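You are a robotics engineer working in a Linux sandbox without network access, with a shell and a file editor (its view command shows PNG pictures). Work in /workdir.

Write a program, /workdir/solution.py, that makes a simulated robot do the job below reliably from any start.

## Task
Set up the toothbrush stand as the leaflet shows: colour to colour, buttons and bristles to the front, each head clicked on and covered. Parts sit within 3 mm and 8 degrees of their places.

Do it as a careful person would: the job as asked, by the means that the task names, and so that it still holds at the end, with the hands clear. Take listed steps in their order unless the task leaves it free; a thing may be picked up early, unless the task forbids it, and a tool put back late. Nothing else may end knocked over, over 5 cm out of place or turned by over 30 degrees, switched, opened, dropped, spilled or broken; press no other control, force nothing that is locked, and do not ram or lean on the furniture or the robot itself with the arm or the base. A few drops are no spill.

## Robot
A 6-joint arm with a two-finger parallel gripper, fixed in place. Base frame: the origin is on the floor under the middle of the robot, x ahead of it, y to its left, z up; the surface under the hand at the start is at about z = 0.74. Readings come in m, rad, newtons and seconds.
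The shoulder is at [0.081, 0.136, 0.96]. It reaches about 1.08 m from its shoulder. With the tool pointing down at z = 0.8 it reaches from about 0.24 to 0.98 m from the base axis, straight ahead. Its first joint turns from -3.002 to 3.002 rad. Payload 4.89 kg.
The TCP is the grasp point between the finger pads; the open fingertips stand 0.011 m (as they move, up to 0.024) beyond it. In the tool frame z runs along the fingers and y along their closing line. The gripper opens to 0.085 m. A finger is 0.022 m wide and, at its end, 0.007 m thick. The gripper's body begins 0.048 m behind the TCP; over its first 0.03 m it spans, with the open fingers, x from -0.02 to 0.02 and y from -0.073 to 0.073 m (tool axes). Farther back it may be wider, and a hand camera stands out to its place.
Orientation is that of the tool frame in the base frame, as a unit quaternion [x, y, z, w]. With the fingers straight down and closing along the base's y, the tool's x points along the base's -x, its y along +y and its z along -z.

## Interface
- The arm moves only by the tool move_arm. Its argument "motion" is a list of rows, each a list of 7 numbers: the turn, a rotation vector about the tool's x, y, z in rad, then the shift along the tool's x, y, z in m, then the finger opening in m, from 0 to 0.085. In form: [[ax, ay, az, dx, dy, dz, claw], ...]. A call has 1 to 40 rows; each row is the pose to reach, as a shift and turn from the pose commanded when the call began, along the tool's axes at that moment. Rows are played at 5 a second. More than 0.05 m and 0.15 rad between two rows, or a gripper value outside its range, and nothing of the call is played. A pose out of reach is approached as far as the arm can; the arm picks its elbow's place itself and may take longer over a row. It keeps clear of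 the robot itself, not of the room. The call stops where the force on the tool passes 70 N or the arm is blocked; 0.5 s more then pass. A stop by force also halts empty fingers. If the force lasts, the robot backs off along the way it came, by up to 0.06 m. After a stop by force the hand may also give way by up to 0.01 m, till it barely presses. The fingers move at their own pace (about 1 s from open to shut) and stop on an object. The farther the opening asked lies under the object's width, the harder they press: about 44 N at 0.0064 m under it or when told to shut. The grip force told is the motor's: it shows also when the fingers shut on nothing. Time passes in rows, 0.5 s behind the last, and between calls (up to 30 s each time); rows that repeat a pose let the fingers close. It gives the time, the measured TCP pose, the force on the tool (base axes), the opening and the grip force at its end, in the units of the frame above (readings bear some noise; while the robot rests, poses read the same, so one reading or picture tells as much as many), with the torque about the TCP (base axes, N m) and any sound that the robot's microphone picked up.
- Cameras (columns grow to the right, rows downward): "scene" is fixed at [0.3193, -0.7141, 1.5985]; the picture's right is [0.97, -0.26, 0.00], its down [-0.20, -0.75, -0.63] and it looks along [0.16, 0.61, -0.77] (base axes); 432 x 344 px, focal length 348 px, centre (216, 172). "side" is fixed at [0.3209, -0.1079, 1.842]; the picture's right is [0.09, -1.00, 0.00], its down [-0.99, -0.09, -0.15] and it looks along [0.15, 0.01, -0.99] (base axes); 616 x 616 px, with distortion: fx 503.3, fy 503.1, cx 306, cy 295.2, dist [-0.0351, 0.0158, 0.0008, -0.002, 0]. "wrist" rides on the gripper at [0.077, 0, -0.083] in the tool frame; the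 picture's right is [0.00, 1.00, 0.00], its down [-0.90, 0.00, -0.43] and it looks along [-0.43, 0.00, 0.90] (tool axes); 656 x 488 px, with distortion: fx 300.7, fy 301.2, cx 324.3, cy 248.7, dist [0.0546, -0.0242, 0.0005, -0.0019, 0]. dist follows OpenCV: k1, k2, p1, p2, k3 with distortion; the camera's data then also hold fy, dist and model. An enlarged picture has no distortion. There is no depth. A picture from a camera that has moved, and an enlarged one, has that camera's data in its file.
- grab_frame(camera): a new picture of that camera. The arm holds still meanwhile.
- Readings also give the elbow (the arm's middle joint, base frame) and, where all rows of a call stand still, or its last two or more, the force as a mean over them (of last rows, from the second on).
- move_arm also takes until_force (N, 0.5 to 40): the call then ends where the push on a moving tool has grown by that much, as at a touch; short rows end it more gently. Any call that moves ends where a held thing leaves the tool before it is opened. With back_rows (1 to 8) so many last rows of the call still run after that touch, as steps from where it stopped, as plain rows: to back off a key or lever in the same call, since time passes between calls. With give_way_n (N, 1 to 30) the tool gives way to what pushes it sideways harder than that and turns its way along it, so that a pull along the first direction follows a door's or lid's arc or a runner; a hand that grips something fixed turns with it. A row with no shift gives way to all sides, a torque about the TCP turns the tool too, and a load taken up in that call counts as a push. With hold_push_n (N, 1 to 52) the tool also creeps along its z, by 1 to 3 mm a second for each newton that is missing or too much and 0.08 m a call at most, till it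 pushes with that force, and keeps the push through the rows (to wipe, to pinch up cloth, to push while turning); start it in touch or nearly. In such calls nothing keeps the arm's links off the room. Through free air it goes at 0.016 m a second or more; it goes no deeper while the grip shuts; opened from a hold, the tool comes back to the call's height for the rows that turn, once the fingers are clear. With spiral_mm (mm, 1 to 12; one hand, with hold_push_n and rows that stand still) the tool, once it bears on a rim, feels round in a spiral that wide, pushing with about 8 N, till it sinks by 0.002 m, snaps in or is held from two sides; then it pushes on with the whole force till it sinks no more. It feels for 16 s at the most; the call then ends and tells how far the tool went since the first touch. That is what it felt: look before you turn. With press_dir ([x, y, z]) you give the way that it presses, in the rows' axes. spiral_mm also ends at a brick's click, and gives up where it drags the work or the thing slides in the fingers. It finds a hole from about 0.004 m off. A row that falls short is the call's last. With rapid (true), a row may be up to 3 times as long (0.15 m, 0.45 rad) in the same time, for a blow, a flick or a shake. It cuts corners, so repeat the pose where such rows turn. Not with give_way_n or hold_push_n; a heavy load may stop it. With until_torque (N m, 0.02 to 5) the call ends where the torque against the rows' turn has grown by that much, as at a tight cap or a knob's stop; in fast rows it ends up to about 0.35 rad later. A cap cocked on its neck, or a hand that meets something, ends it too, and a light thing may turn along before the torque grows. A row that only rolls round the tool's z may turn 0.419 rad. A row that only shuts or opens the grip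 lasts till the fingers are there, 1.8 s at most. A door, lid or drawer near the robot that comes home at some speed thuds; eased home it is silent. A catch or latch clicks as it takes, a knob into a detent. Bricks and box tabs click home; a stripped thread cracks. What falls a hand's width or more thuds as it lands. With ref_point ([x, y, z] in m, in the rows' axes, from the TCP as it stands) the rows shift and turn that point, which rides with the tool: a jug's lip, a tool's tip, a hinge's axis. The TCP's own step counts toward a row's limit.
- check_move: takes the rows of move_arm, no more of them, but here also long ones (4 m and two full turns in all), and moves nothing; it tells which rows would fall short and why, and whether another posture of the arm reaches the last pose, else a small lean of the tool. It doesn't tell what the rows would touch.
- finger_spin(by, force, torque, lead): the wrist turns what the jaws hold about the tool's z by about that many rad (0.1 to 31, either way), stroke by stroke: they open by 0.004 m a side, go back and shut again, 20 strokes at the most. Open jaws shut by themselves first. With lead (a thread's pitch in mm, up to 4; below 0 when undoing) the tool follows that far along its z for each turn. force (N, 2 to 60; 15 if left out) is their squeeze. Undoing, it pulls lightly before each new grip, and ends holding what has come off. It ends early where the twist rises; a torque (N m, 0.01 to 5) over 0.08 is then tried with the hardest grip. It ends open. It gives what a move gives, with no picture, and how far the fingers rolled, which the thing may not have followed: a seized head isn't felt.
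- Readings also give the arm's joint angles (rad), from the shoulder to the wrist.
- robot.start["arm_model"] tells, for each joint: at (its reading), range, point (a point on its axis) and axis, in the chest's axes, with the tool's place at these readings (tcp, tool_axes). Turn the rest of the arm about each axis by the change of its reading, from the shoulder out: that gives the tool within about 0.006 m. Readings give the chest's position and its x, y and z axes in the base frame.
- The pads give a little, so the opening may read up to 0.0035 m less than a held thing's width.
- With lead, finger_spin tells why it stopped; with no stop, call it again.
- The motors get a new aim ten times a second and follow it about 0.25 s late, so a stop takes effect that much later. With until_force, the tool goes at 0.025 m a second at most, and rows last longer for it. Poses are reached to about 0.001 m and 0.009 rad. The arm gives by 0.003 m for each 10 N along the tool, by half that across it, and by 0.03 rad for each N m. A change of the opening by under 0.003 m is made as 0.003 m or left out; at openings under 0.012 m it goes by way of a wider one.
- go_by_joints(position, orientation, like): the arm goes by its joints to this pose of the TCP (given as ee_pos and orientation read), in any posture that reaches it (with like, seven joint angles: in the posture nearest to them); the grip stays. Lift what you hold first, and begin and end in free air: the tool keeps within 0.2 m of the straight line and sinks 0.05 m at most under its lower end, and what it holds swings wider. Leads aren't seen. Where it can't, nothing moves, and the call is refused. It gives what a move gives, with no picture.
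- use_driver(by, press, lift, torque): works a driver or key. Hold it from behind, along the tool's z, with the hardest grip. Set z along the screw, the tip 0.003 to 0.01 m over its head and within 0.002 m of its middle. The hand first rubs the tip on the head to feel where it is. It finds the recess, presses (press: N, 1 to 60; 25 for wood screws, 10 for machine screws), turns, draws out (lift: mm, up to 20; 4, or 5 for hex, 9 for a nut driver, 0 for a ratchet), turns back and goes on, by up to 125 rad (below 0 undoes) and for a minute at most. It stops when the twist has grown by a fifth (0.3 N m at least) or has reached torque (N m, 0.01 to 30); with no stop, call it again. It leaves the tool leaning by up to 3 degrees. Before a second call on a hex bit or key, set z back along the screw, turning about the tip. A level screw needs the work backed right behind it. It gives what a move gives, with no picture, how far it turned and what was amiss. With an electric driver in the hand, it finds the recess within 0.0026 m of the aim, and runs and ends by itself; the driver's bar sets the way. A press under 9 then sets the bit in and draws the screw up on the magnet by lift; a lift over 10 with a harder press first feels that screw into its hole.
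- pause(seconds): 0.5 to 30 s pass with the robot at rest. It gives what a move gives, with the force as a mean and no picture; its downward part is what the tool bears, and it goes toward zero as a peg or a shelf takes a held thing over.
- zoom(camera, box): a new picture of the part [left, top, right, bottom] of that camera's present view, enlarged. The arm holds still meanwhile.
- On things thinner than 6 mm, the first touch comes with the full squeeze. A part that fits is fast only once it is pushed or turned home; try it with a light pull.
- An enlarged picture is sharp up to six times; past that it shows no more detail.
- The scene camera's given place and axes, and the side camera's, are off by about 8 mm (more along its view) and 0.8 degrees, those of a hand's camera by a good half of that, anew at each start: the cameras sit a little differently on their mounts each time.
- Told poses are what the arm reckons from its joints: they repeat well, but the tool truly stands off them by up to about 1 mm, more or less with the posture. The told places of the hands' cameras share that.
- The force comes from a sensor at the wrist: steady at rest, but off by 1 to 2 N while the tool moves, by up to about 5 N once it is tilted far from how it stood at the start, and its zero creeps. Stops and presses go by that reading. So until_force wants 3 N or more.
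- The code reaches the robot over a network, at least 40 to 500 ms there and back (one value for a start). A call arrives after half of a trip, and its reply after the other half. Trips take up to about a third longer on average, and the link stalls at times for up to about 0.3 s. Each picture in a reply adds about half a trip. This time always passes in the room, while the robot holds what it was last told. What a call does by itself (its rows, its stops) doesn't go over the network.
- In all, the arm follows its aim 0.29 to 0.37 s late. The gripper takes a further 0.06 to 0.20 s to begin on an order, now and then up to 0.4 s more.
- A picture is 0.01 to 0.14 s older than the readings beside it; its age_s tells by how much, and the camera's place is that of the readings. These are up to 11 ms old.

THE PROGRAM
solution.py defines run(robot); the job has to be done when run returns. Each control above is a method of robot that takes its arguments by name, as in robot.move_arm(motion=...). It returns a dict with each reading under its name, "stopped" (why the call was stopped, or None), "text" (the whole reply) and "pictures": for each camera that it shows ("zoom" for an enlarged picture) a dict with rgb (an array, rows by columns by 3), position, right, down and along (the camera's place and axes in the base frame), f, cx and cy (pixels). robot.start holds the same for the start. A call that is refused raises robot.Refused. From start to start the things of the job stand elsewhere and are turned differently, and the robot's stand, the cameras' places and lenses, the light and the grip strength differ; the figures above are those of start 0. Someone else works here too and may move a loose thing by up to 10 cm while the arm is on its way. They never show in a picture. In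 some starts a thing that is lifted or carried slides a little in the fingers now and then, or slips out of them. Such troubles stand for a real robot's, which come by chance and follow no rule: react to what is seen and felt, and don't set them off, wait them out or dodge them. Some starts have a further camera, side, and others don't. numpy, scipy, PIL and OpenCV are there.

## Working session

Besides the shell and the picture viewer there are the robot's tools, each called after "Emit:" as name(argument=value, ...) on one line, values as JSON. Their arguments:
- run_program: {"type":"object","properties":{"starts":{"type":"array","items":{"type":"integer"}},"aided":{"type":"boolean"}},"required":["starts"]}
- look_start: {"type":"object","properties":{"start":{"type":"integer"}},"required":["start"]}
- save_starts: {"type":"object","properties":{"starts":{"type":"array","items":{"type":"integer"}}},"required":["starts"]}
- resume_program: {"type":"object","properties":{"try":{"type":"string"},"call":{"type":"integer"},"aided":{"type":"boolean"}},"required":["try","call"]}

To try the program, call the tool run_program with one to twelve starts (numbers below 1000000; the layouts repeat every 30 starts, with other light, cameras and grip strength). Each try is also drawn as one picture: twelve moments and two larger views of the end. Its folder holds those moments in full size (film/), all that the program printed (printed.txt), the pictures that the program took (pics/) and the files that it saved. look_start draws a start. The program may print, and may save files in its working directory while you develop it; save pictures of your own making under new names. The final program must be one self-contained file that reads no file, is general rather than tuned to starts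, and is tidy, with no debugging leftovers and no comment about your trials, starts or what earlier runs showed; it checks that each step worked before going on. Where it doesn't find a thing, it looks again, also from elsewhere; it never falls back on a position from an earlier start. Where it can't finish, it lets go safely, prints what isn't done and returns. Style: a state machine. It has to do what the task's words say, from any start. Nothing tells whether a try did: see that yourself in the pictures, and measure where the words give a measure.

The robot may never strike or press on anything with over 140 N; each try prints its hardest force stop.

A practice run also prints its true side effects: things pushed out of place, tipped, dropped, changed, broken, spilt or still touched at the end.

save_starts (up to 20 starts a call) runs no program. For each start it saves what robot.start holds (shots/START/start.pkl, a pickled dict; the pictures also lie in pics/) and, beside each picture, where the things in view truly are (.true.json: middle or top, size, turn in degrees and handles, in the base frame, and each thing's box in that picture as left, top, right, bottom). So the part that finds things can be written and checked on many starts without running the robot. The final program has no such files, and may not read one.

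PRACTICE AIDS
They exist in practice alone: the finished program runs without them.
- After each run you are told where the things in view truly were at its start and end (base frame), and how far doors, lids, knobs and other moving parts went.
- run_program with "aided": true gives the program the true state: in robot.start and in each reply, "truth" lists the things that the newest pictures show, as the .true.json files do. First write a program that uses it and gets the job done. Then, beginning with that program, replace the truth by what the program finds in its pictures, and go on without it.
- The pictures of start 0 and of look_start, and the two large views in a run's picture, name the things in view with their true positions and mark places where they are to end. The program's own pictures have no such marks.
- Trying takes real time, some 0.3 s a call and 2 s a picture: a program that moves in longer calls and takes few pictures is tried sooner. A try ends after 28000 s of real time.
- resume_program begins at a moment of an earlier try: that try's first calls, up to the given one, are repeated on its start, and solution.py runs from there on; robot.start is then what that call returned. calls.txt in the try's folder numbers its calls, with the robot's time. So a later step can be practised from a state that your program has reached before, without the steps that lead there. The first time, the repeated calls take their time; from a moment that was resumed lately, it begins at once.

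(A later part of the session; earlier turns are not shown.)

```bash
cd /workdir && ls && wc -l dev/*.py && cat dev/p1_model.py
```

```text
dev
mont.py
pics
runs
shots
solution.py
start0
    40 dev/base.py
     9 dev/build.py
     5 dev/cache.py
    32 dev/fit_shapes.py
    60 dev/fit_stand.py
    32 dev/harness.py
    19 dev/lib.py
    18 dev/mkcache.py
    75 dev/old_job.py
    28 dev/ov.py
   280 dev/p1_model.py
   552 dev/p2_vision.py
   219 dev/p3_arm.py
   146 dev/p4_world.py
   147 dev/p5_plan.py
   321 dev/p6_job.py
    33 dev/prof.py
    16 dev/rect.py
    11 dev/t_plan.py
    14 dev/t_read.py
    35 dev/t_survey.py
     7 dev/truth.py
    38 dev/vis0.py
    57 dev/x1.py
    13 dev/x2.py
    50 dev/x3.py
     5 dev/x4.py
     3 dev/x4a.py
  2265 total
"""Sets up the toothbrush stand: cups, floss pot and tube, handles, heads, covers.

The wrist camera finds the parts by colour and shape, is calibrated on the stand, and
measures each part on the table, in the fingers and in its place. Job is the state machine.
Lengths are in metres and angles in radians. A part's frame has its origin in the middle of
its foot, z along its axis and its front (button, bristles) towards -y; so has the stand's.
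"""
from dataclasses import dataclass, field
from enum import Enum, auto
from functools import cached_property, lru_cache
from itertools import product

import cv2
import numpy as np
from scipy.ndimage import map_coordinates, maximum_filter, uniform_filter1d
from scipy.optimize import least_squares
from scipy.spatial.transform import Rotation

UP, FRONT = np.array([0.0, 0.0, 1.0]), np.array([0.0, -1.0, 0.0])
rad = np.radians


# ------------------------------------------------------------------ poses

def wrap(angle, period=2 * np.pi):
    return (angle + period / 2) % period - period / 2


def rotation(vector):
    return Rotation.from_rotvec(vector).as_matrix()


def turn_of(matrix):
    return Rotation.from_matrix(matrix).as_rotvec()


def about_z(angle):
    c, s = np.cos(angle), np.sin(angle)
    return np.array([[c, -s, 0], [s, c, 0], [0, 0, 1.0]])


def heading(vector):
    return float(np.arctan2(vector[1], vector[0]))


def unit(vector):
    return vector / (np.linalg.norm(vector, axis=-1, keepdims=True) + 1e-12)


class Pose:
    """A frame: place t and axes R. pose(points) maps out of it, pose @ other chains frames."""

    def __init__(self, t, R=None):
        self.t = np.array(t, float)
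        self.R = np.eye(3) if R is None else np.array(R, float)

    def __call__(self, points):
        return np.asarray(points) @ self.R.T + self.t

    def __matmul__(self, other):
        return Pose(self(other.t), self.R @ other.R)

    def inverse(self):
        return Pose(-self.t @ self.R, self.R.T)

    def shifted(self, offset):
        return Pose(self.t + offset, self.R)

    def at_height(self, z):
        return Pose([self.t[0], self.t[1], z], self.R)

    def spun(self, angle):
        """Turned about its own z."""
        return Pose(self.t, self.R @ about_z(angle))

    @property
    def yaw(self):
        return heading(self.R[:, 0])

    @property
    def lean(self):
        return float(np.arccos(np.clip(self.R[2, 2], -1, 1)))


def upright(x, y, z, yaw=0.0):
    return Pose([x, y, z], about_z(yaw))


# ------------------------------------------------------------------ the things

COLOURS = ("red", "yellow", "green", "blue")
LABELS = COLOURS + ("teal", "purple", "orange", "white", "wood")
WHITE, WOOD = LABELS.index("white"), LABELS.index("wood")

TABLE_Z = 0.74
STAND_HALF = np.array([0.125, 0.065])
STAND_TOP, STAND_FLOOR = 0.028, 0.008
RING_X = dict(zip(COLOURS, (-0.084, -0.028, 0.028, 0.084)))
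RING_Y, RING_RADIUS, RING_INNER, BACK_Y = -0.037, 0.022, 0.0165, 0.030
RACK_TOP = 0.010
HANDLE_TOP, SHAFT_TOP, HEAD_TOP = 0.135, 0.157, 0.072
COVER_SEAT = 0.0415
LEAFLET_WIDTH, LEAFLET_LENGTH, LEAFLET_SLOPE = 0.42, 0.297, rad(60)


def ring(z, rx, ry=None, count=48):
    a = np.linspace(0, 2 * np.pi, count, endpoint=False)
    return np.c_[rx * np.cos(a), (rx if ry is None else ry) * np.sin(a), np.full(count, z)]


class Shape:
    """A part as a stack of sections (z, half width, half depth, colour up to the next one).

    skin: coloured points on the surface; hulls: convex pieces as (points, z range whose outline
    is a true edge); circles: further edges (z, radius, whether seen all round from above);
    details: small hulls that only give edges, with the side they show from, if they sit on one.
    """

    def __init__(self, sections, hulls, circles=(), spacing=0.006, details=()):
        self.sections = np.array([s[:3] for s in sections])
        self.height, self.radius = self.sections[-1, 0], self.sections[:, 1].max()
        self.hulls = [(np.vstack([ring(*s) for s in self.sections[a:b + 1]]), span) for a, b, span in hulls]
        self.circles, self.details = circles, details
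        points, normals, labels = [], [], []
        for low, high in zip(sections, sections[1:]):
            if low[3] is None:
                continue
            levels = max(1, round((high[0] - low[0]) / spacing))
            for k in (np.arange(levels) + 0.5) / levels:
                z, rx, ry = np.array(low[:3]) * (1 - k) + np.array(high[:3]) * k
                points.append(ring(z, rx, ry, 16))
                normals.append(unit(ring(0, ry, rx, 16)))
                labels += [LABELS.index(low[3])] * 16
        z, rx, ry, colour = sections[-1]
        if colour:
            for k, count in ((0.3, 8), (0.75, 16)):
                points.append(ring(z, rx * k, ry * k, count))
                normals.append(np.tile(UP, (count, 1)))
                labels += [LABELS.index(colour)] * count
        self.skin, self.normals, self.labels = np.vstack(points), np.vstack(normals), np.array(labels)
        self.colour = next((l for l in labels if l != WHITE), WHITE)
        self.middle = np.array([0, 0, self.height / 2])


def round_shape(profile, *rest):
    return Shape([(z, r, r, c) for z, r, c in profile], *rest)


def box(x, y, z):
    return np.array(list(product(x, y, z)), float)


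def handle_shape(c):
    shaft = np.vstack([ring(HANDLE_TOP, .0024), ring(SHAFT_TOP - .0007, .0024)])
    plate = box((-.0055, .0055), (-.015, -.0129), (.051, .102))
    return round_shape([(0, .0137, c), (.045, .0137, c), (.060, .0141, c), (.096, .0141, c), (.1245, .0126, c),
                        (HANDLE_TOP, .009, c)], [(0, 1, (0, .044)), (1, 5, (.061, 1))], [(HANDLE_TOP, .009, True)], 0.009,
                       [(shaft, (.138, 1), None), (plate, (.053, .1), FRONT)])


def head_shape(c):
    neck = np.vstack([ring(.022, .0057), ring(.034, .0037)])
    plate = box((-.0052, .0052), (.0018, .0062), (.049, HEAD_TOP - .0004))
    return Shape([(0, .0075, .0075, c), (.006, .0075, .0075, c), (.013, .007, .007, c), (.022, .0057, .0057, "white"),
                  (.034, .0037, .0037, "white"), (.050, .0032, .0032, None), (.0501, .0052, .0066, "white"),
                  (HEAD_TOP, .0052, .0066, None)], [(0, 3, (0, .0215))], [(.022, .0057, False)], 0.005,
                 [(neck, (.023, .033), None), (plate, (.054, 1), FRONT)])


CUP = round_shape([(0, .0228, "teal"), (.078, .0278, "teal")], [(0, 1, (0, 1))],
                  [(.078, .0278, True), (.078, .0258, True)], 0.011)
FLOSS = round_shape([(0, .018, "white"), (.0216, .018, "orange"), (.033, .018, None), (.037, .018, "orange"),
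                     (.046, .018, None), (.048, .016, "orange")], [(0, 5, (0, 1))], [(.0216, .018, False)])
TUBE = Shape([(0, .0158, .0158, "green"), (.020, .0158, .0158, None), (.026, .0158, .0158, "white"),
              (.060, .018, .0131, "white"), (.075, .01925, .01, "white"), (.090, .0205, .0069, "white"),
              (.105, .02175, .0037, "white"), (.120, .023, .0006, None)],
             [(0, 1, (0, .019)), (2, 3, (.027, .059)), (3, 4, (.0605, .0745)), (4, 5, (.0755, .0895)),
              (5, 6, (.0905, .1045)), (6, 7, (.1055, 1))], [(.0255, .0158, False)], 0.006)
COVER = round_shape([(0, .0125, "purple"), (.031, .0125, None), (.033, .0105, "purple")], [(0, 2, (0, 1))],
                    [(.031, .0125, False)])
BUCKET = round_shape([(0, .05, "green"), (.12, .068, "green")], [(0, 1, (0, 1))], (), 0.02)


@dataclass(eq=False)
class Part:
    """One of the things to fit, and what is known of it."""
    kind: str
    shape: Shape
    colour: str = ""
    pose: Pose = None
    yaw_known: bool = False
    slot: "Slot" = None

    @property
    def name(self):
        return f"{self.colour} {self.kind}".strip()

    @property
    def period(self):
        """The turn about its axis after which it looks the same; 0 for a round part."""
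        return {"handle": 2 * np.pi, "head": 2 * np.pi, "tube": np.pi}.get(self.kind, 0)

    @property
    def lying(self):
        return self.pose.lean > rad(30)


@dataclass(eq=False)
class Slot:
    """A place of the leaflet: offset is the part's foot in the stand's frame."""
    kind: str
    colour: str
    offset: tuple
    base: "Slot" = None
    part: Part = None
    tries: int = 0
    done: bool = False

    @property
    def depth(self):
        """How far the part sinks from where it first can touch."""
        return {"head": SHAFT_TOP - HANDLE_TOP, "cover": HEAD_TOP - COVER_SEAT}.get(self.kind, STAND_TOP - STAND_FLOOR)

    @property
    def name(self):
        side = self.colour or {-1: "left", 1: "right"}[np.sign(self.offset[0])]
        return f"{side} {self.kind}"


def make_parts():
    parts = [Part("handle", handle_shape(c), c) for c in COLOURS]
    parts += [Part("cup", CUP), Part("cup", CUP), Part("tube", TUBE), Part("floss", FLOSS)]
    return parts + [Part("cover", COVER) for _ in COLOURS] + [Part("head", head_shape(c), c) for c in COLOURS]


def make_slots():
    """The places in the leaflet's order."""
    back = [Slot(kind, "", (x, BACK_Y, STAND_FLOOR))
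            for kind, x in (("cup", -0.088), ("cup", 0.088), ("floss", 0.025), ("tube", -0.025))]
    handles = [Slot("handle", c, (RING_X[c], RING_Y, STAND_FLOOR)) for c in COLOURS]
    heads = [Slot("head", s.colour, s.offset[:2] + (s.offset[2] + HANDLE_TOP,), s) for s in handles]
    covers = [Slot("cover", s.colour, s.offset[:2] + (s.offset[2] + COVER_SEAT,), s) for s in heads]
    return back + handles + heads + covers


# ------------------------------------------------------------------ the hand's shape

def fingertip(opening):
    """How far the fingertips stand beyond the TCP."""
    return 0.024 - 0.0572 + np.sqrt(0.0572 ** 2 - (opening / 2 - 0.006) ** 2)


def finger_blocks(opening):
    """Fingers, links and palm as convex blocks between rectangles (x0, x1, y0, y1, z), tool frame."""
    h, e = opening / 2, fingertip(opening)
    blocks = [[(-.02, .02, -.03, .03, -.048), (-.025, .025, -.04, .04, -.08)]]
    for s in (-1, 1):
        blocks.append([(-.011, .011, s * h, s * (h + .008), e), (-.011, .011, s * h, s * (h + .014), e - .012)])
        blocks.append([(-.011, .011, s * h, s * (h + .014), e - .012), (-.011, .011, s * h, s * (h + .015), e - .038)])
        blocks.append([(-.015, .015, s * h, s * (h + .031), e - .038), (-.02, .02, s * .008, s * max(.063, h + .031), -.056)])
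        blocks.append([(-.02, .02, s * .008, s * max(.063, h + .031), -.056), (-.02, .02, s * .008, s * .07, -.08)])
    return blocks


def block_points(block, spacing):
    low, high = np.array(block)
    counts = [2 + int(abs(d) / spacing) for d in (high[1] - high[0], high[3] - high[2], high[4] - low[4])]
    u, v, w = (g.ravel() for g in np.meshgrid(*[np.linspace(0, 1, n) for n in counts]))
    r = low + np.outer(w, high - low)
    return np.c_[r[:, 0] + u * (r[:, 1] - r[:, 0]), r[:, 2] + v * (r[:, 3] - r[:, 2]), r[:, 4]]


@lru_cache
def hand_points(opening):
    """Points that fill the fingers, the body, the camera and the box behind it."""
    rear = [[(.056, .106, -.022, .022, -.071), (.03, .106, -.022, .022, -.12)],
            [(-.06, -.02, -.022, .022, -.076), (-.06, -.02, -.022, .022, -.12)]]
    points = [block_points(b, 0.011) for b in finger_blocks(opening) + rear]
    return np.vstack(points + [ring(z, 0.04, count=20) for z in np.arange(-0.09, -0.21, -0.02)])
```

```bash
cd /workdir && cat dev/p2_vision.py
```

```text
# ------------------------------------------------------------------ pictures

# Hue range (degrees, in log chromaticity about white) and least saturation of each colour.
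HUES = {"red": (-29, 8, .34), "yellow": (-101, -71, .34), "green": (-156, -104, .22), "blue": (92, 152, .2),
        "teal": (160, 202, .3), "purple": (22, 84, .1)}
WOOD_CHROMA, STAND_CHROMA = np.array([0.27, -0.27]), np.array([0.05, -0.03])


def ramp(x, middle, width):
    return np.clip((x - middle) / width + 0.5, 0, 1)


def chroma(rgb):
    log = np.log(np.asarray(rgb, np.float32) + 6)
    return log[..., 0] - log[..., 1], log[..., 2] - log[..., 1]


def camera_axes(picture):
    return Rotation.from_matrix(np.array([picture[k] for k in ("right", "down", "along")]).T).as_matrix()


class Rig:
    """The wrist camera: its told mount on the tool, the correction to that, and its white point."""

    def __init__(self, start):
        tool = Pose(start["ee_pos"], Rotation.from_quat(start["orientation"]).as_matrix())
        picture = start["pictures"]["wrist"]
        self.told = tool.inverse() @ Pose(picture["position"], camera_axes(picture))
        self.correction = np.zeros(6)
        self.white = np.zeros(2)
        self.f, self.centre = picture["f"], np.array([picture["cx"], picture["cy"]])
        self.size = np.array(picture["rgb"].shape[1::-1])

    def mount(self, correction=None):
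        c = self.correction if correction is None else correction
        return self.told @ Pose(c[:3], rotation(c[3:]))


class View:
    """A wrist picture with the tool's pose. layers holds one map for each label and, last, one
    that is 1 where the hand doesn't hide the room."""

    def __init__(self, picture, position, opening, rig):
        self.tool = Pose(position, camera_axes(picture) @ rig.told.R.T)
        self.rig, self.opening = rig, opening
        self.f = np.array([picture["f"], picture.get("fy", picture["f"])])
        self.centre = np.array([picture["cx"], picture["cy"]]) - 0.5
        self.dist = picture.get("dist", np.zeros(5))
        self.image = cv2.GaussianBlur(np.asarray(picture["rgb"], np.float32), (0, 0), 0.8)
        self.size = np.array(self.image.shape[1::-1])
        self.refresh()

    def refresh(self):
        """Takes over the rig's present calibration."""
        self.camera = self.tool @ self.rig.mount()
        gain = np.exp([-self.rig.white[0], 0, -self.rig.white[1]])
        a, b = chroma(np.minimum(self.image * (gain / gain.min()), 255))
        hue, sat = np.degrees(np.arctan2(b, a)), np.hypot(a, b)
        lit = ramp(self.image.max(2), 22, 14)

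        def within(low, high):
            return ramp((high - low) / 2 - abs(wrap(hue - (high + low) / 2, 360)), 0, 8) * lit

        maps = [within(low, high) * ramp(sat, least, least * 0.5) for low, high, least in HUES.values()]
        brown = within(-72, -30)
        samples = sat[(brown > 0.5) & (sat > 0.16)]
        wood = np.clip(np.percentile(samples, 40), 0.25, 0.55) if samples.size > 5000 else 0.38
        orange, pale = ramp(sat, 1.6 * wood, 0.5 * wood), ramp(-sat, -0.6 * wood, 0.35 * wood)
        maps += [brown * orange, pale * ramp(self.image.max(2), 55, 30), brown * (1 - orange) * (1 - pale)]
        free = np.ones(sat.shape, np.float32)
        for block in finger_blocks(self.opening):
            self.paint(free, self.tool(block_points(block, 1.0)), 0)
        self.layers = np.dstack([m * free for m in maps] + [free]).astype(np.float32)

    @cached_property
    def slopes(self):
        """The change of the three colours to the right, then downward, with dark parts brought up."""
        smooth = cv2.GaussianBlur(self.image, (0, 0), 1.6)
        level = np.sqrt(smooth.mean(2, keepdims=True) / 120 + 0.1)
        return (np.dstack(np.gradient(smooth, axis=(1, 0))) / level).astype(np.float32)

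    def project(self, points, camera=None):
        camera = camera or self.camera
        q = (np.asarray(points) - camera.t) @ camera.R
        depth = np.maximum(q[..., 2], 0.005)
        x, y = q[..., 0] / depth, q[..., 1] / depth
        k1, k2, p1, p2, _ = self.dist
        r2 = np.minimum(x * x + y * y, 2.5)
        g = 1 + k1 * r2 + k2 * r2 * r2
        xd, yd = np.clip(x, -2, 2), np.clip(y, -2, 2)
        return np.stack([x * g + 2 * p1 * xd * yd + p2 * (r2 + 2 * xd * xd),
                         y * g + 2 * p2 * xd * yd + p1 * (r2 + 2 * yd * yd)], -1) * self.f + self.centre

    def scale(self, point):
        """Pixels for each metre at that point."""
        return self.f[0] / max((point - self.camera.t) @ self.camera.R[:, 2], 0.02)

    def paint(self, image, points, value):
        hull = cv2.convexHull(np.clip(self.project(points), -2e4, 2e4).round().astype(np.int32))
        cv2.fillConvexPoly(image, hull, value)

    def hidden_by(self, solids):
        """1 where none of those convex point sets nor the hand is seen."""
        free = self.layers[..., -1].copy()
        for points in solids:
            self.paint(free, points, 0)
        return free

    def lookup(self, uv, image=None):
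        """The nearest pixels of layers, or of that image; 0 outside the picture."""
        image = self.layers if image is None else image
        ij = np.rint(uv).astype(int)
        inside = ((ij >= 0) & (ij < self.size)).all(-1)
        ij = np.clip(ij, 0, self.size - 1)
        values = image[ij[..., 1], ij[..., 0]]
        return values * (inside if image.ndim == 2 else inside[..., None])

    def colours(self, uv):
        flat = uv.reshape(-1, 2).T[::-1]
        return np.stack([map_coordinates(self.image[..., k], flat, order=1, mode="nearest")
                         for k in range(3)], -1).reshape(uv.shape[:-1] + (3,))

    def edges(self, uv, normals, reach):
        """The clearest edge within reach pixels along each normal: its offset and its strength."""
        steps = np.arange(-reach - 1.5, reach + 1.51, 0.5)
        profile = self.colours(uv[:, None] + normals[:, None] * steps[:, None])
        level = np.sqrt(profile.mean((1, 2)) / 120 + 0.1)[:, None]
        slope = np.linalg.norm(profile[:, 2:] - profile[:, :-2], axis=2) / level
        steps = steps[1:-1]
        peaks = (slope[:, 1:-1] >= slope[:, :-2]) & (slope[:, 1:-1] > slope[:, 2:])
        k = (peaks * slope[:, 1:-1] * np.exp(-0.6 * (steps[1:-1] / reach) ** 2)).argmax(1) + 1
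        i = np.arange(len(k))
        a, b, c = slope[i, k - 1], slope[i, k], slope[i, k + 1]
        return steps[k] + 0.25 * (a - c) / np.minimum(a - 2 * b + c, -1e-6), b * peaks[i, k - 1]


def solids_of(part, pose=None):
    """Convex point sets that cover the part."""
    pose, sections = pose or part.pose, part.shape.sections
    return [pose(np.vstack([ring(z, a + 0.001, b + 0.001, 16) for z, a, b in pair]))
            for pair in zip(sections, sections[1:])]


# ------------------------------------------------------------------ matching colours

def outline(hulls, pose, view, spacing):
    """Points on the hulls' silhouettes (in the part's frame) and their outward normals in the picture."""
    points, normals = [], []
    for hull, (low, high) in hulls:
        uv = view.project(pose(hull))
        order = cv2.convexHull(uv.astype(np.float32), returnPoints=False).ravel()
        order = np.append(order, order[0])
        length = np.r_[0, np.cumsum(np.linalg.norm(np.diff(uv[order], axis=0), axis=1))]
        at = np.arange(0, length[-1], max(spacing * view.scale(pose(hull.mean(0))), 1.5))
        k = np.clip(np.searchsorted(length, at, "right") - 1, 0, len(order) - 2)
        share = ((at - length[k]) / np.maximum(length[k + 1] - length[k], 1e-9))[:, None]
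        p = hull[order[k]] * (1 - share) + hull[order[k + 1]] * share
        n = unit(uv[order[k + 1]] - uv[order[k]])[:, ::-1] * [1, -1]
        n *= np.sign(((uv[order[k]] - uv.mean(0)) * n).sum(1))[:, None]
        keep = (p[:, 2] >= low - 1e-6) & (p[:, 2] <= high)
        points.append(p[keep])
        normals.append(n[keep])
    return np.vstack(points), np.vstack(normals)


def match(shape, pose, views, shifts=((0, 0, 0),), masks=None):
    """How well the pictures' colours fit the part at pose plus each shift: up to 1.

    Its own colours on its skin count for it, and its main colour just outside against it.
    Other parts' colours may hide it, so they count little.
    """
    shifts = np.asarray(shifts, float)[:, None]
    groups = [shape.labels == label for label in np.unique(shape.labels)]
    hits, seen = np.zeros((2, len(groups), len(shifts)))
    spill, around = np.zeros((2, len(shifts)))
    for index, view in enumerate(views):
        free = view.layers[..., -1] if masks is None else masks[index]
        skin = pose(shape.skin)
        facing = np.maximum((unit(view.camera.t - skin) * (shape.normals @ pose.R.T)).sum(1), 0)
        uv = view.project(skin + shifts)
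        values, weight = view.lookup(uv), view.lookup(uv, free) * facing
        own = values[:, np.arange(len(skin)), shape.labels]
        other = np.clip(values[..., :WHITE].sum(-1) - values[..., shape.colour], 0, 1)
        for g, group in enumerate(groups):
            hits[g] += (own * weight)[:, group].sum(1) / group.sum()
            seen[g] += (weight * (1 - 0.75 * other))[:, group].sum(1) / group.sum()
        points, normals = outline(shape.hulls, pose, view, 0.006)
        gap = max(2.0, 0.003 * view.scale(pose.t))
        uv = view.project(pose(points) + shifts) + normals * gap
        weight = view.lookup(uv, free)
        spill += (view.lookup(uv)[..., shape.colour] * weight).sum(1)
        around += weight.sum(1)
    return np.prod(hits / (seen + 0.02), 0) ** (1 / len(groups)) - 0.7 * spill / (around + 1)


def grid(reach, step, axes=((1, 0, 0), (0, 1, 0))):
    line = np.arange(-round(reach / step), round(reach / step) + 1) * step
    return np.stack(np.meshgrid(*[line] * len(axes)), -1).reshape(-1, len(axes)) @ np.array(axes, float)


def best_shift(scores, shifts):
    weight = np.maximum(scores - (scores.max() - 0.03), 0)
    return weight @ shifts / weight.sum()


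def slide_to_match(shape, pose, views, reach, masks=None):
    """The level shift of pose, up to reach, at which the colours fit best: (pose, score)."""
    for extent, step in ((reach, max(reach / 5, 0.002)), (max(reach / 5, 0.002), max(reach / 15, 0.001))):
        shifts = grid(extent, step)
        scores = match(shape, pose, views, shifts, masks)
        pose = pose.shifted(best_shift(scores, shifts))
    return pose, float(scores.max())


class Plan:
    """The table as a grid, onto which the views' colour maps are laid at any height."""
    STEP = 0.004

    def __init__(self, views, table, low=(0.15, -0.85), high=(1.15, 0.7)):
        self.views, self.table = views, table
        self.xy = np.stack(np.meshgrid(*[np.arange(a, b, self.STEP) for a, b in zip(low, high)]), -1)
        self.cache = {}

    def level(self, height):
        """Each label's share among the views that see the point at that height."""
        if height not in self.cache:
            points = np.dstack([self.xy, np.full(self.xy.shape[:2], self.table + height)])
            total = sum(view.lookup(view.project(points)) for view in self.views)
            self.cache[height] = (total[..., :-1] / (total[..., -1:] + 0.3)).astype(np.float32)
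        return self.cache[height]

    def blur(self, image, size):
        return cv2.GaussianBlur(image, (0, 0), size / self.STEP)

    def peaks(self, image, count, least):
        top = (image == maximum_filter(image, 7)) & (image > least)
        return self.xy[top][np.argsort(-image[top])[:count]]

    def standing(self, shape, foot, count):
        """Places where the part's main colour shows all along an upright axis."""
        z = shape.skin[shape.labels == shape.colour, 2] + foot
        heights = np.unique(np.round(np.linspace(z.min(), z.max(), 5) / 0.012)) * 0.012
        image = np.mean([self.level(h)[..., shape.colour] for h in heights], 0)
        return self.peaks(self.blur(image, shape.radius * 0.45) - 0.6 * self.blur(image, shape.radius * 2.5), count, 0.04)


# ------------------------------------------------------------------ fitting edges

@dataclass
class Fit:
    """A fitted pose, with the share and count of the model's edge points that were found there."""
    pose: Pose
    share: float
    count: int
    edges: list = field(default_factory=list)
    colour: float = 1.0
    mask: np.ndarray = None

    @property
    def good(self):
        return self.share > 0.5 and self.count > 20 and self.colour > 0.05


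def faces(pose, side, view):
    """How squarely that side of the part is turned to the camera, seen along its axis: -1 to 1."""
    return float(unit(pose.inverse()(view.camera.t) * [1, 1, 0]) @ side)


def part_edges(shape, yaw_known=False, span=(0, 1)):
    """A function that gives the part's visible edge points between those heights, and their normals in a view."""
    def edges(pose, view):
        hulls = shape.hulls + [(hull, z) for hull, z, side in shape.details
                               if side is None or yaw_known and faces(pose, side, view) > 0.6]
        points, normals = ([x] for x in outline(hulls, pose, view, min(0.0015, shape.radius / 8)))
        for z, radius, whole in shape.circles:
            p = ring(z, radius, count=int(np.clip(radius * 4000, 32, 80)))
            out = unit(p * [1, 1, 0])
            sight = unit(pose.inverse()(view.camera.t) - p)
            keep = ((out * sight).sum(1) > 0.1 * np.hypot(*sight.T[:2])) | (whole & (sight[:, 2] > 0.1))
            points.append(p[keep])
            normals.append(curve_normals(view, pose, p[keep], np.cross(UP, out[keep])))
        points, normals = np.vstack(points), np.vstack(normals)
        keep = (points[:, 2] >= span[0] - 1e-6) & (points[:, 2] <= span[1])
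        return points[keep], normals[keep]
    return edges


def curve_normals(view, pose, points, tangents):
    return unit(view.project(pose(points + tangents * 1e-4)) - view.project(pose(points)))[:, ::-1] * [1, -1]


def stand_edges(pose, view):
    """The outer edges of the four rings and the rim of the top."""
    circle = ring(STAND_TOP, RING_RADIUS, count=40)
    points = [circle + [x, RING_Y, 0] for x in RING_X.values()]
    tangents = [np.cross(UP, unit(circle * [1, 1, 0]))] * 4
    for along, count in ((0, 40), (1, 20)):
        for side in (-1, 1):
            p = np.full((count, 3), STAND_TOP)
            p[:, along] = np.linspace(-0.96, 0.96, count) * STAND_HALF[along]
            p[:, 1 - along] = side * STAND_HALF[1 - along]
            points.append(p)
            tangents.append(np.tile(np.eye(3)[along], (count, 1)))
    points = np.vstack(points)
    return points, curve_normals(view, pose, points, np.vstack(tangents))


def nudged(pose, step, pivot, axes):
    """The pose shifted by step[:3] and turned by step[3:] about pivot, along those axes."""
    R = rotation(axes @ step[3:])
    return Pose(pivot + R @ (pose.t - pivot) + axes @ step[:3], R @ pose.R)


def fit_edges(model, pose, views, freedom, masks=None, reaches=(0.001, 0.0006), pivot=None, axes=np.eye(3)):
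    """Moves pose till the model's edges lie on those of the pictures.

    freedom tells how far each of the three shifts and turns is expected to be off; 0 holds it.
    """
    freedom = np.asarray(freedom, float)
    loose = freedom > 0
    pivot = pose.t if pivot is None else pivot
    x, found, errors, total = np.zeros(loose.sum()), [], np.zeros(0), 0

    def moved(values):
        step = np.zeros(6)
        step[loose] = values * freedom[loose]
        return nudged(pose, step, pivot, axes)

    def misfit(values):
        at = moved(values)
        return np.concatenate([((v.project(at(p)) - uv) * n).sum(1) / tolerance for v, p, uv, n, tolerance in found])

    def cost(values):
        e = misfit(values)
        return np.r_[np.sign(e) * np.sqrt(np.log1p(e * e)), 2 * values]

    for reach in reaches:
        at, found, total = moved(x), [], 0
        for index, view in enumerate(views):
            points, normals = model(at, view)
            scale, uv = view.scale(at.t), view.project(at(points))
            pixels = max(1.5, reach * scale)
            free = view.layers[..., -1] if masks is None else masks[index]
            clear = np.all([view.lookup(uv + normals * k * (pixels + 1), free) > 0 for k in (-1, 0, 1)], 0)
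            if not clear.any():
                continue
            points, normals, uv = points[clear], normals[clear], uv[clear]
            offset, strength = view.edges(uv, normals, pixels)
            good = strength > 3.5
            tolerance = max(0.35, reach * scale / 4) * np.sqrt(1 + 8 / strength[good])
            found.append((view, points[good], (uv + normals * offset[:, None])[good], normals[good], tolerance))
            total += len(points)
        if sum(len(f[1]) for f in found) < 12:
            return Fit(pose, 0.0, 0)
        if loose.any():
            x = least_squares(cost, x, max_nfev=25).x
        errors = misfit(x)
    count = int((abs(errors) < 1.5).sum())
    return Fit(moved(x), count / total, count, found)


def edge_support(model, pose, view, shifts, mask):
    """The share of the model's edge points that lie on an edge of the picture, at pose plus each shift."""
    points, normals = model(pose, view)
    uv = view.project(pose(points) + shifts[:, None])
    slopes, weight = view.lookup(uv, view.slopes), view.lookup(uv, mask)
    across = slopes[..., :3] * normals[:, :1] + slopes[..., 3:] * normals[:, 1:]
    along = slopes[..., :3] * normals[:, 1:] - slopes[..., 3:] * normals[:, :1]
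    strength = np.maximum(np.linalg.norm(across, axis=-1) - np.linalg.norm(along, axis=-1), 0)
    return (strength / (strength + 2.5) * weight).sum(1) / (weight.sum(1) + 0.15 * len(points) + 1)


def best_pose(model, shape, poses, view, shifts, mask):
    """The one among those poses, plus one of the shifts, whose edges and colours fit best."""
    results = []
    for pose in poses:
        scores = edge_support(model, pose, view, shifts, mask)
        top = np.argsort(-scores)[:12]
        scores = scores[top] + 0.25 * match(shape, pose, [view], shifts[top], [mask])
        results.append((scores.max(), pose.shifted(shifts[top[scores.argmax()]])))
    return max(results, key=lambda r: r[0])[1]


def calibrate(rig, stand, views):
    """Fits the camera's mount and the stand's pose to views of the stand from several sides.

    Returns the stand's pose and the mean misfit in metres; None if too few views show it.
    """
    found = []
    for view in views:
        pose, _ = slide_stand(stand, [view], 0.024)
        fit = fit_edges(stand_edges, pose, [view], [.01, .01, .01, .02, .02, .03], reaches=(.004, .002, .001, .0006))
        if fit.share > 0.55 and fit.count > 80:
            _, points, uv, normals, tolerance = fit.edges[0]
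            good = abs(((view.project(fit.pose(points)) - uv) * normals).sum(1)) < 2 * tolerance
            found.append((view, points[good], uv[good], normals[good]))
    if len(found) < 4:
        return None

    def misfit(x):
        pose, mount = upright(*x[:4]), rig.mount(x[4:])
        return np.concatenate([((v.project(pose(p), v.tool @ mount) - uv) * n).sum(1) / v.scale(pose.t)
                               for v, p, uv, n in found])

    x = least_squares(lambda x: np.r_[misfit(x) / 0.0005, x[4:] / 0.01],
                      np.r_[stand.t, stand.yaw, rig.correction], loss="soft_l1", x_scale=1e-3).x
    rig.correction = x[4:]
    return upright(*x[:4]), float(abs(misfit(x)).mean())


# ------------------------------------------------------------------ finding things

def stand_match(pose, views, shifts=((0, 0, 0),), masks=None):
    """How well the four coloured rings show at pose plus each shift: up to 1."""
    shifts = np.asarray(shifts, float)[:, None]
    hits, seen = np.zeros((2, len(shifts)))
    for index, view in enumerate(views):
        free = view.layers[..., -1] if masks is None else masks[index]
        for label, x in enumerate(RING_X.values()):
            on, off = (view.project(pose(ring(STAND_TOP, r, count=16) + [x, RING_Y, 0]) + shifts)
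                       for r in ((RING_RADIUS + RING_INNER) / 2, RING_RADIUS + 0.0035))
            weight = view.lookup(on, free)
            hits += (np.maximum(view.lookup(on)[..., label] - view.lookup(off)[..., label], 0) * weight).sum(1)
            seen += weight.sum(1)
    return hits / (seen + 4)


def slide_stand(pose, views, reach, masks=None):
    for extent, step in ((reach, 0.002), (0.002, 0.001)):
        shifts = grid(extent, step)
        for _ in range(2):
            scores = stand_match(pose, views, shifts, masks)
            pose = pose.shifted(best_shift(scores, shifts))
            turned = [Pose(pose.t, about_z(a) @ pose.R) for a in np.linspace(-1, 1, 9) * step * 25]
            pose = turned[np.argmax([stand_match(p, views, masks=masks)[0] - 1e-4 * abs(k - 4) for k, p in enumerate(turned)])]
    return pose, float(stand_match(pose, views, masks=masks)[0])


def find_stand(plan):
    """The stand's pose from its four rings, or None."""
    radius = np.hypot(*np.meshgrid(*[np.arange(-8, 9) * plan.STEP] * 2))
    on, off = abs(radius - 0.019) < 0.005, (radius < 0.009) | (abs(radius - 0.030) < 0.003)
    kernel = (on / on.sum() - 0.7 * off / off.sum()).astype(np.float32)
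    rings = [np.sqrt(np.maximum(cv2.filter2D(plan.level(STAND_TOP)[..., k], -1, kernel), 0)) for k in range(4)]
    guesses = []
    for yaw in rad(np.arange(0, 360, 3)):
        image = 0
        for layer, x in zip(rings, RING_X.values()):
            dx, dy, _ = about_z(yaw) @ [x, RING_Y, 0] / plan.STEP
            image = image + cv2.warpAffine(layer, np.float32([[1, 0, -dx], [0, 1, -dy]]), layer.shape[::-1])
        guesses.append((image.max(), *plan.xy.reshape(-1, 2)[image.argmax()], yaw))
    score, x, y, yaw = max(guesses)
    return slide_stand(upright(x, y, plan.table, yaw), plan.views, 0.004)[0] if score > 0.9 else None


def leaflet_points(across, along):
    u, v = (g.ravel() for g in np.meshgrid(across, along))
    return np.c_[u * LEAFLET_WIDTH / 2, np.outer(v * LEAFLET_LENGTH, [np.cos(LEAFLET_SLOPE), np.sin(LEAFLET_SLOPE)])]


def find_leaflet(plan):
    """The pose of the middle of the leaflet's lower edge: a leaning white sheet before wood."""
    inside = np.vstack([leaflet_points(np.linspace(-.96, .96, 7), [.02, .08]), leaflet_points([-.96, .96], [.25, .45, .65, .85]),
                        leaflet_points([-.5, 0, .5], [.45, .9])])
    outside = np.vstack([leaflet_points([-1.07, 1.07], [.05, .25, .45, .65, .85]),
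                         leaflet_points(np.linspace(-.96, .96, 7), [0]) - [0, 0.015, 0]])

    def search(pose, reach, step, turns):
        shifts, results = grid(reach, step), []
        for turn in turns:
            at, shares = Pose(pose.t, about_z(turn) @ pose.R), []
            for points in (inside, outside):
                total = sum(v.lookup(v.project(at(points) + shifts[:, None]), sheet).sum(1) for v, sheet in zip(plan.views, sheets))
                shares.append(total[:, 0] / (total[:, 1] + 8))
            score = shares[0] - shares[1]
            results.append((score.max(), at.shifted(shifts[score.argmax()])))
        return max(results, key=lambda r: r[0])

    sheets = [v.layers[..., [WHITE, -1]] for v in plan.views]
    _, pose = search(upright(0.82, 0, plan.table, -np.pi / 2), 0.33, 0.022, rad(np.arange(-48, 49, 8)))
    score, pose = search(pose, 0.03, 0.006, rad(np.arange(-8, 9, 2)))
    return pose if score > 0.3 else None


def button_yaw(part, pose, views, masks=None):
    """The handle's yaw from the white plate on its front: (yaw, how clearly it shows)."""
    angles = rad(np.arange(360.0))
    out = np.c_[np.cos(angles), np.sin(angles), 0 * angles]
    points = pose(out * 0.0146 + np.outer(np.linspace(0.056, 0.080, 8), UP)[:, None])
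    plate, seen = np.zeros((2, 360))
    for index, view in enumerate(views):
        free = view.layers[..., -1] if masks is None else masks[index]
        sight = pose.inverse()(view.camera.t) - out * 0.0146
        facing = np.maximum((unit(sight * [1, 1, 0]) * out).sum(1) - 0.25, 0) * np.hypot(*unit(sight - [0, 0, 0.065]).T[:2])
        uv = view.project(points)
        a, b = chroma(view.colours(uv))
        body = view.lookup(uv)[..., part.shape.colour]
        sat = np.hypot(a - view.rig.white[0], b - view.rig.white[1])
        weight = view.lookup(uv, free) * facing * view.scale(pose.t) / 1000
        typical = np.percentile(sat[(body > 0.5) & (weight > 0)], 60) if ((body > 0.5) & (weight > 0)).sum() > 20 else 1.0
        plate += (ramp(-sat, -min(0.5 * typical, 0.45), 0.2) * weight).sum(0)
        seen += weight.sum(0)
    apart = abs(wrap(angles[:, None] - angles))
    on, off = ramp(-apart, -rad(24), rad(8)), ramp(-abs(apart - rad(37)), -rad(10), rad(4))
    score = on @ plate / (on @ seen + 10) - off @ plate / (off @ seen + 1)
    best = score.argmax()
    weight = np.maximum(score - score[best] + 0.1, 0) * (apart[best] < 0.5)
    return pose.yaw + heading(weight @ out) + np.pi / 2, float(score[best])


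def tuft_yaw(part, pose, views, masks):
    """The head's yaw from the coloured tuft amid its bristles: (yaw, how clearly it shows)."""
    angles = rad(np.arange(360.0))
    out = np.c_[np.cos(angles), np.sin(angles), 0 * angles]
    points = pose(out * 0.0066 + np.outer(np.linspace(0.056, 0.066, 11), UP)[:, None])
    score = np.zeros(360)
    for view, free in zip(views, masks):
        uv = view.project(points)
        seen = (view.lookup(uv)[..., part.shape.colour] * view.lookup(uv, free)).mean(0)
        score = np.maximum(score, seen * (out @ unit(pose.inverse()(view.camera.t) * [1, 1, 0]) > 0.5))
    score = uniform_filter1d(score, 13, mode="wrap")
    weight = np.maximum(score - score.max() / 2, 0) * (abs(wrap(angles - angles[score.argmax()])) < 0.5)
    return pose.yaw + heading(weight @ out) + np.pi / 2, float(score.max())


def white_point(stand, views):
    """The white point, from the stand's top where it isn't overexposed, or None."""
    points = stand(np.array([[x, y, STAND_TOP] for x in np.linspace(-0.115, 0.115, 30) for y in (-0.008, -0.004, 0)]))
    colours = np.vstack([v.colours(v.project(points))[v.lookup(v.project(points))[:, -1] > 0] for v in views])
    colours = colours[(colours.max(1) < 245) & (colours.max(1) > 90)]
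    return np.median(chroma(colours), 1) - STAND_CHROMA if len(colours) > 60 else None


def wood_white_point(views):
    """A first white point, from the colour of the table."""
    points = grid(0.15, 0.01) * [1, 2.5, 1] + [0.65, -0.1, TABLE_Z]
    colours = np.vstack([v.colours(v.project(points))[v.lookup(v.project(points))[:, -1] > 0] for v in views])
    return np.median(chroma(colours), 1) - WOOD_CHROMA


def on_wood(pose, radius, views, masks):
    """The share of wood round a place on the table: low where the table has ended."""
    points = pose(ring(0, radius + 0.012, count=24))
    wood, seen = 0, 1
    for view, free in zip(views, masks):
        uv = view.project(points)
        values, weight = view.lookup(uv), view.lookup(uv, free)
        wood += (values[:, WOOD] * weight).sum()
        seen += (weight * (1 - np.clip(values[:, :WHITE].sum(1), 0, 1))).sum()
    return wood / seen
```

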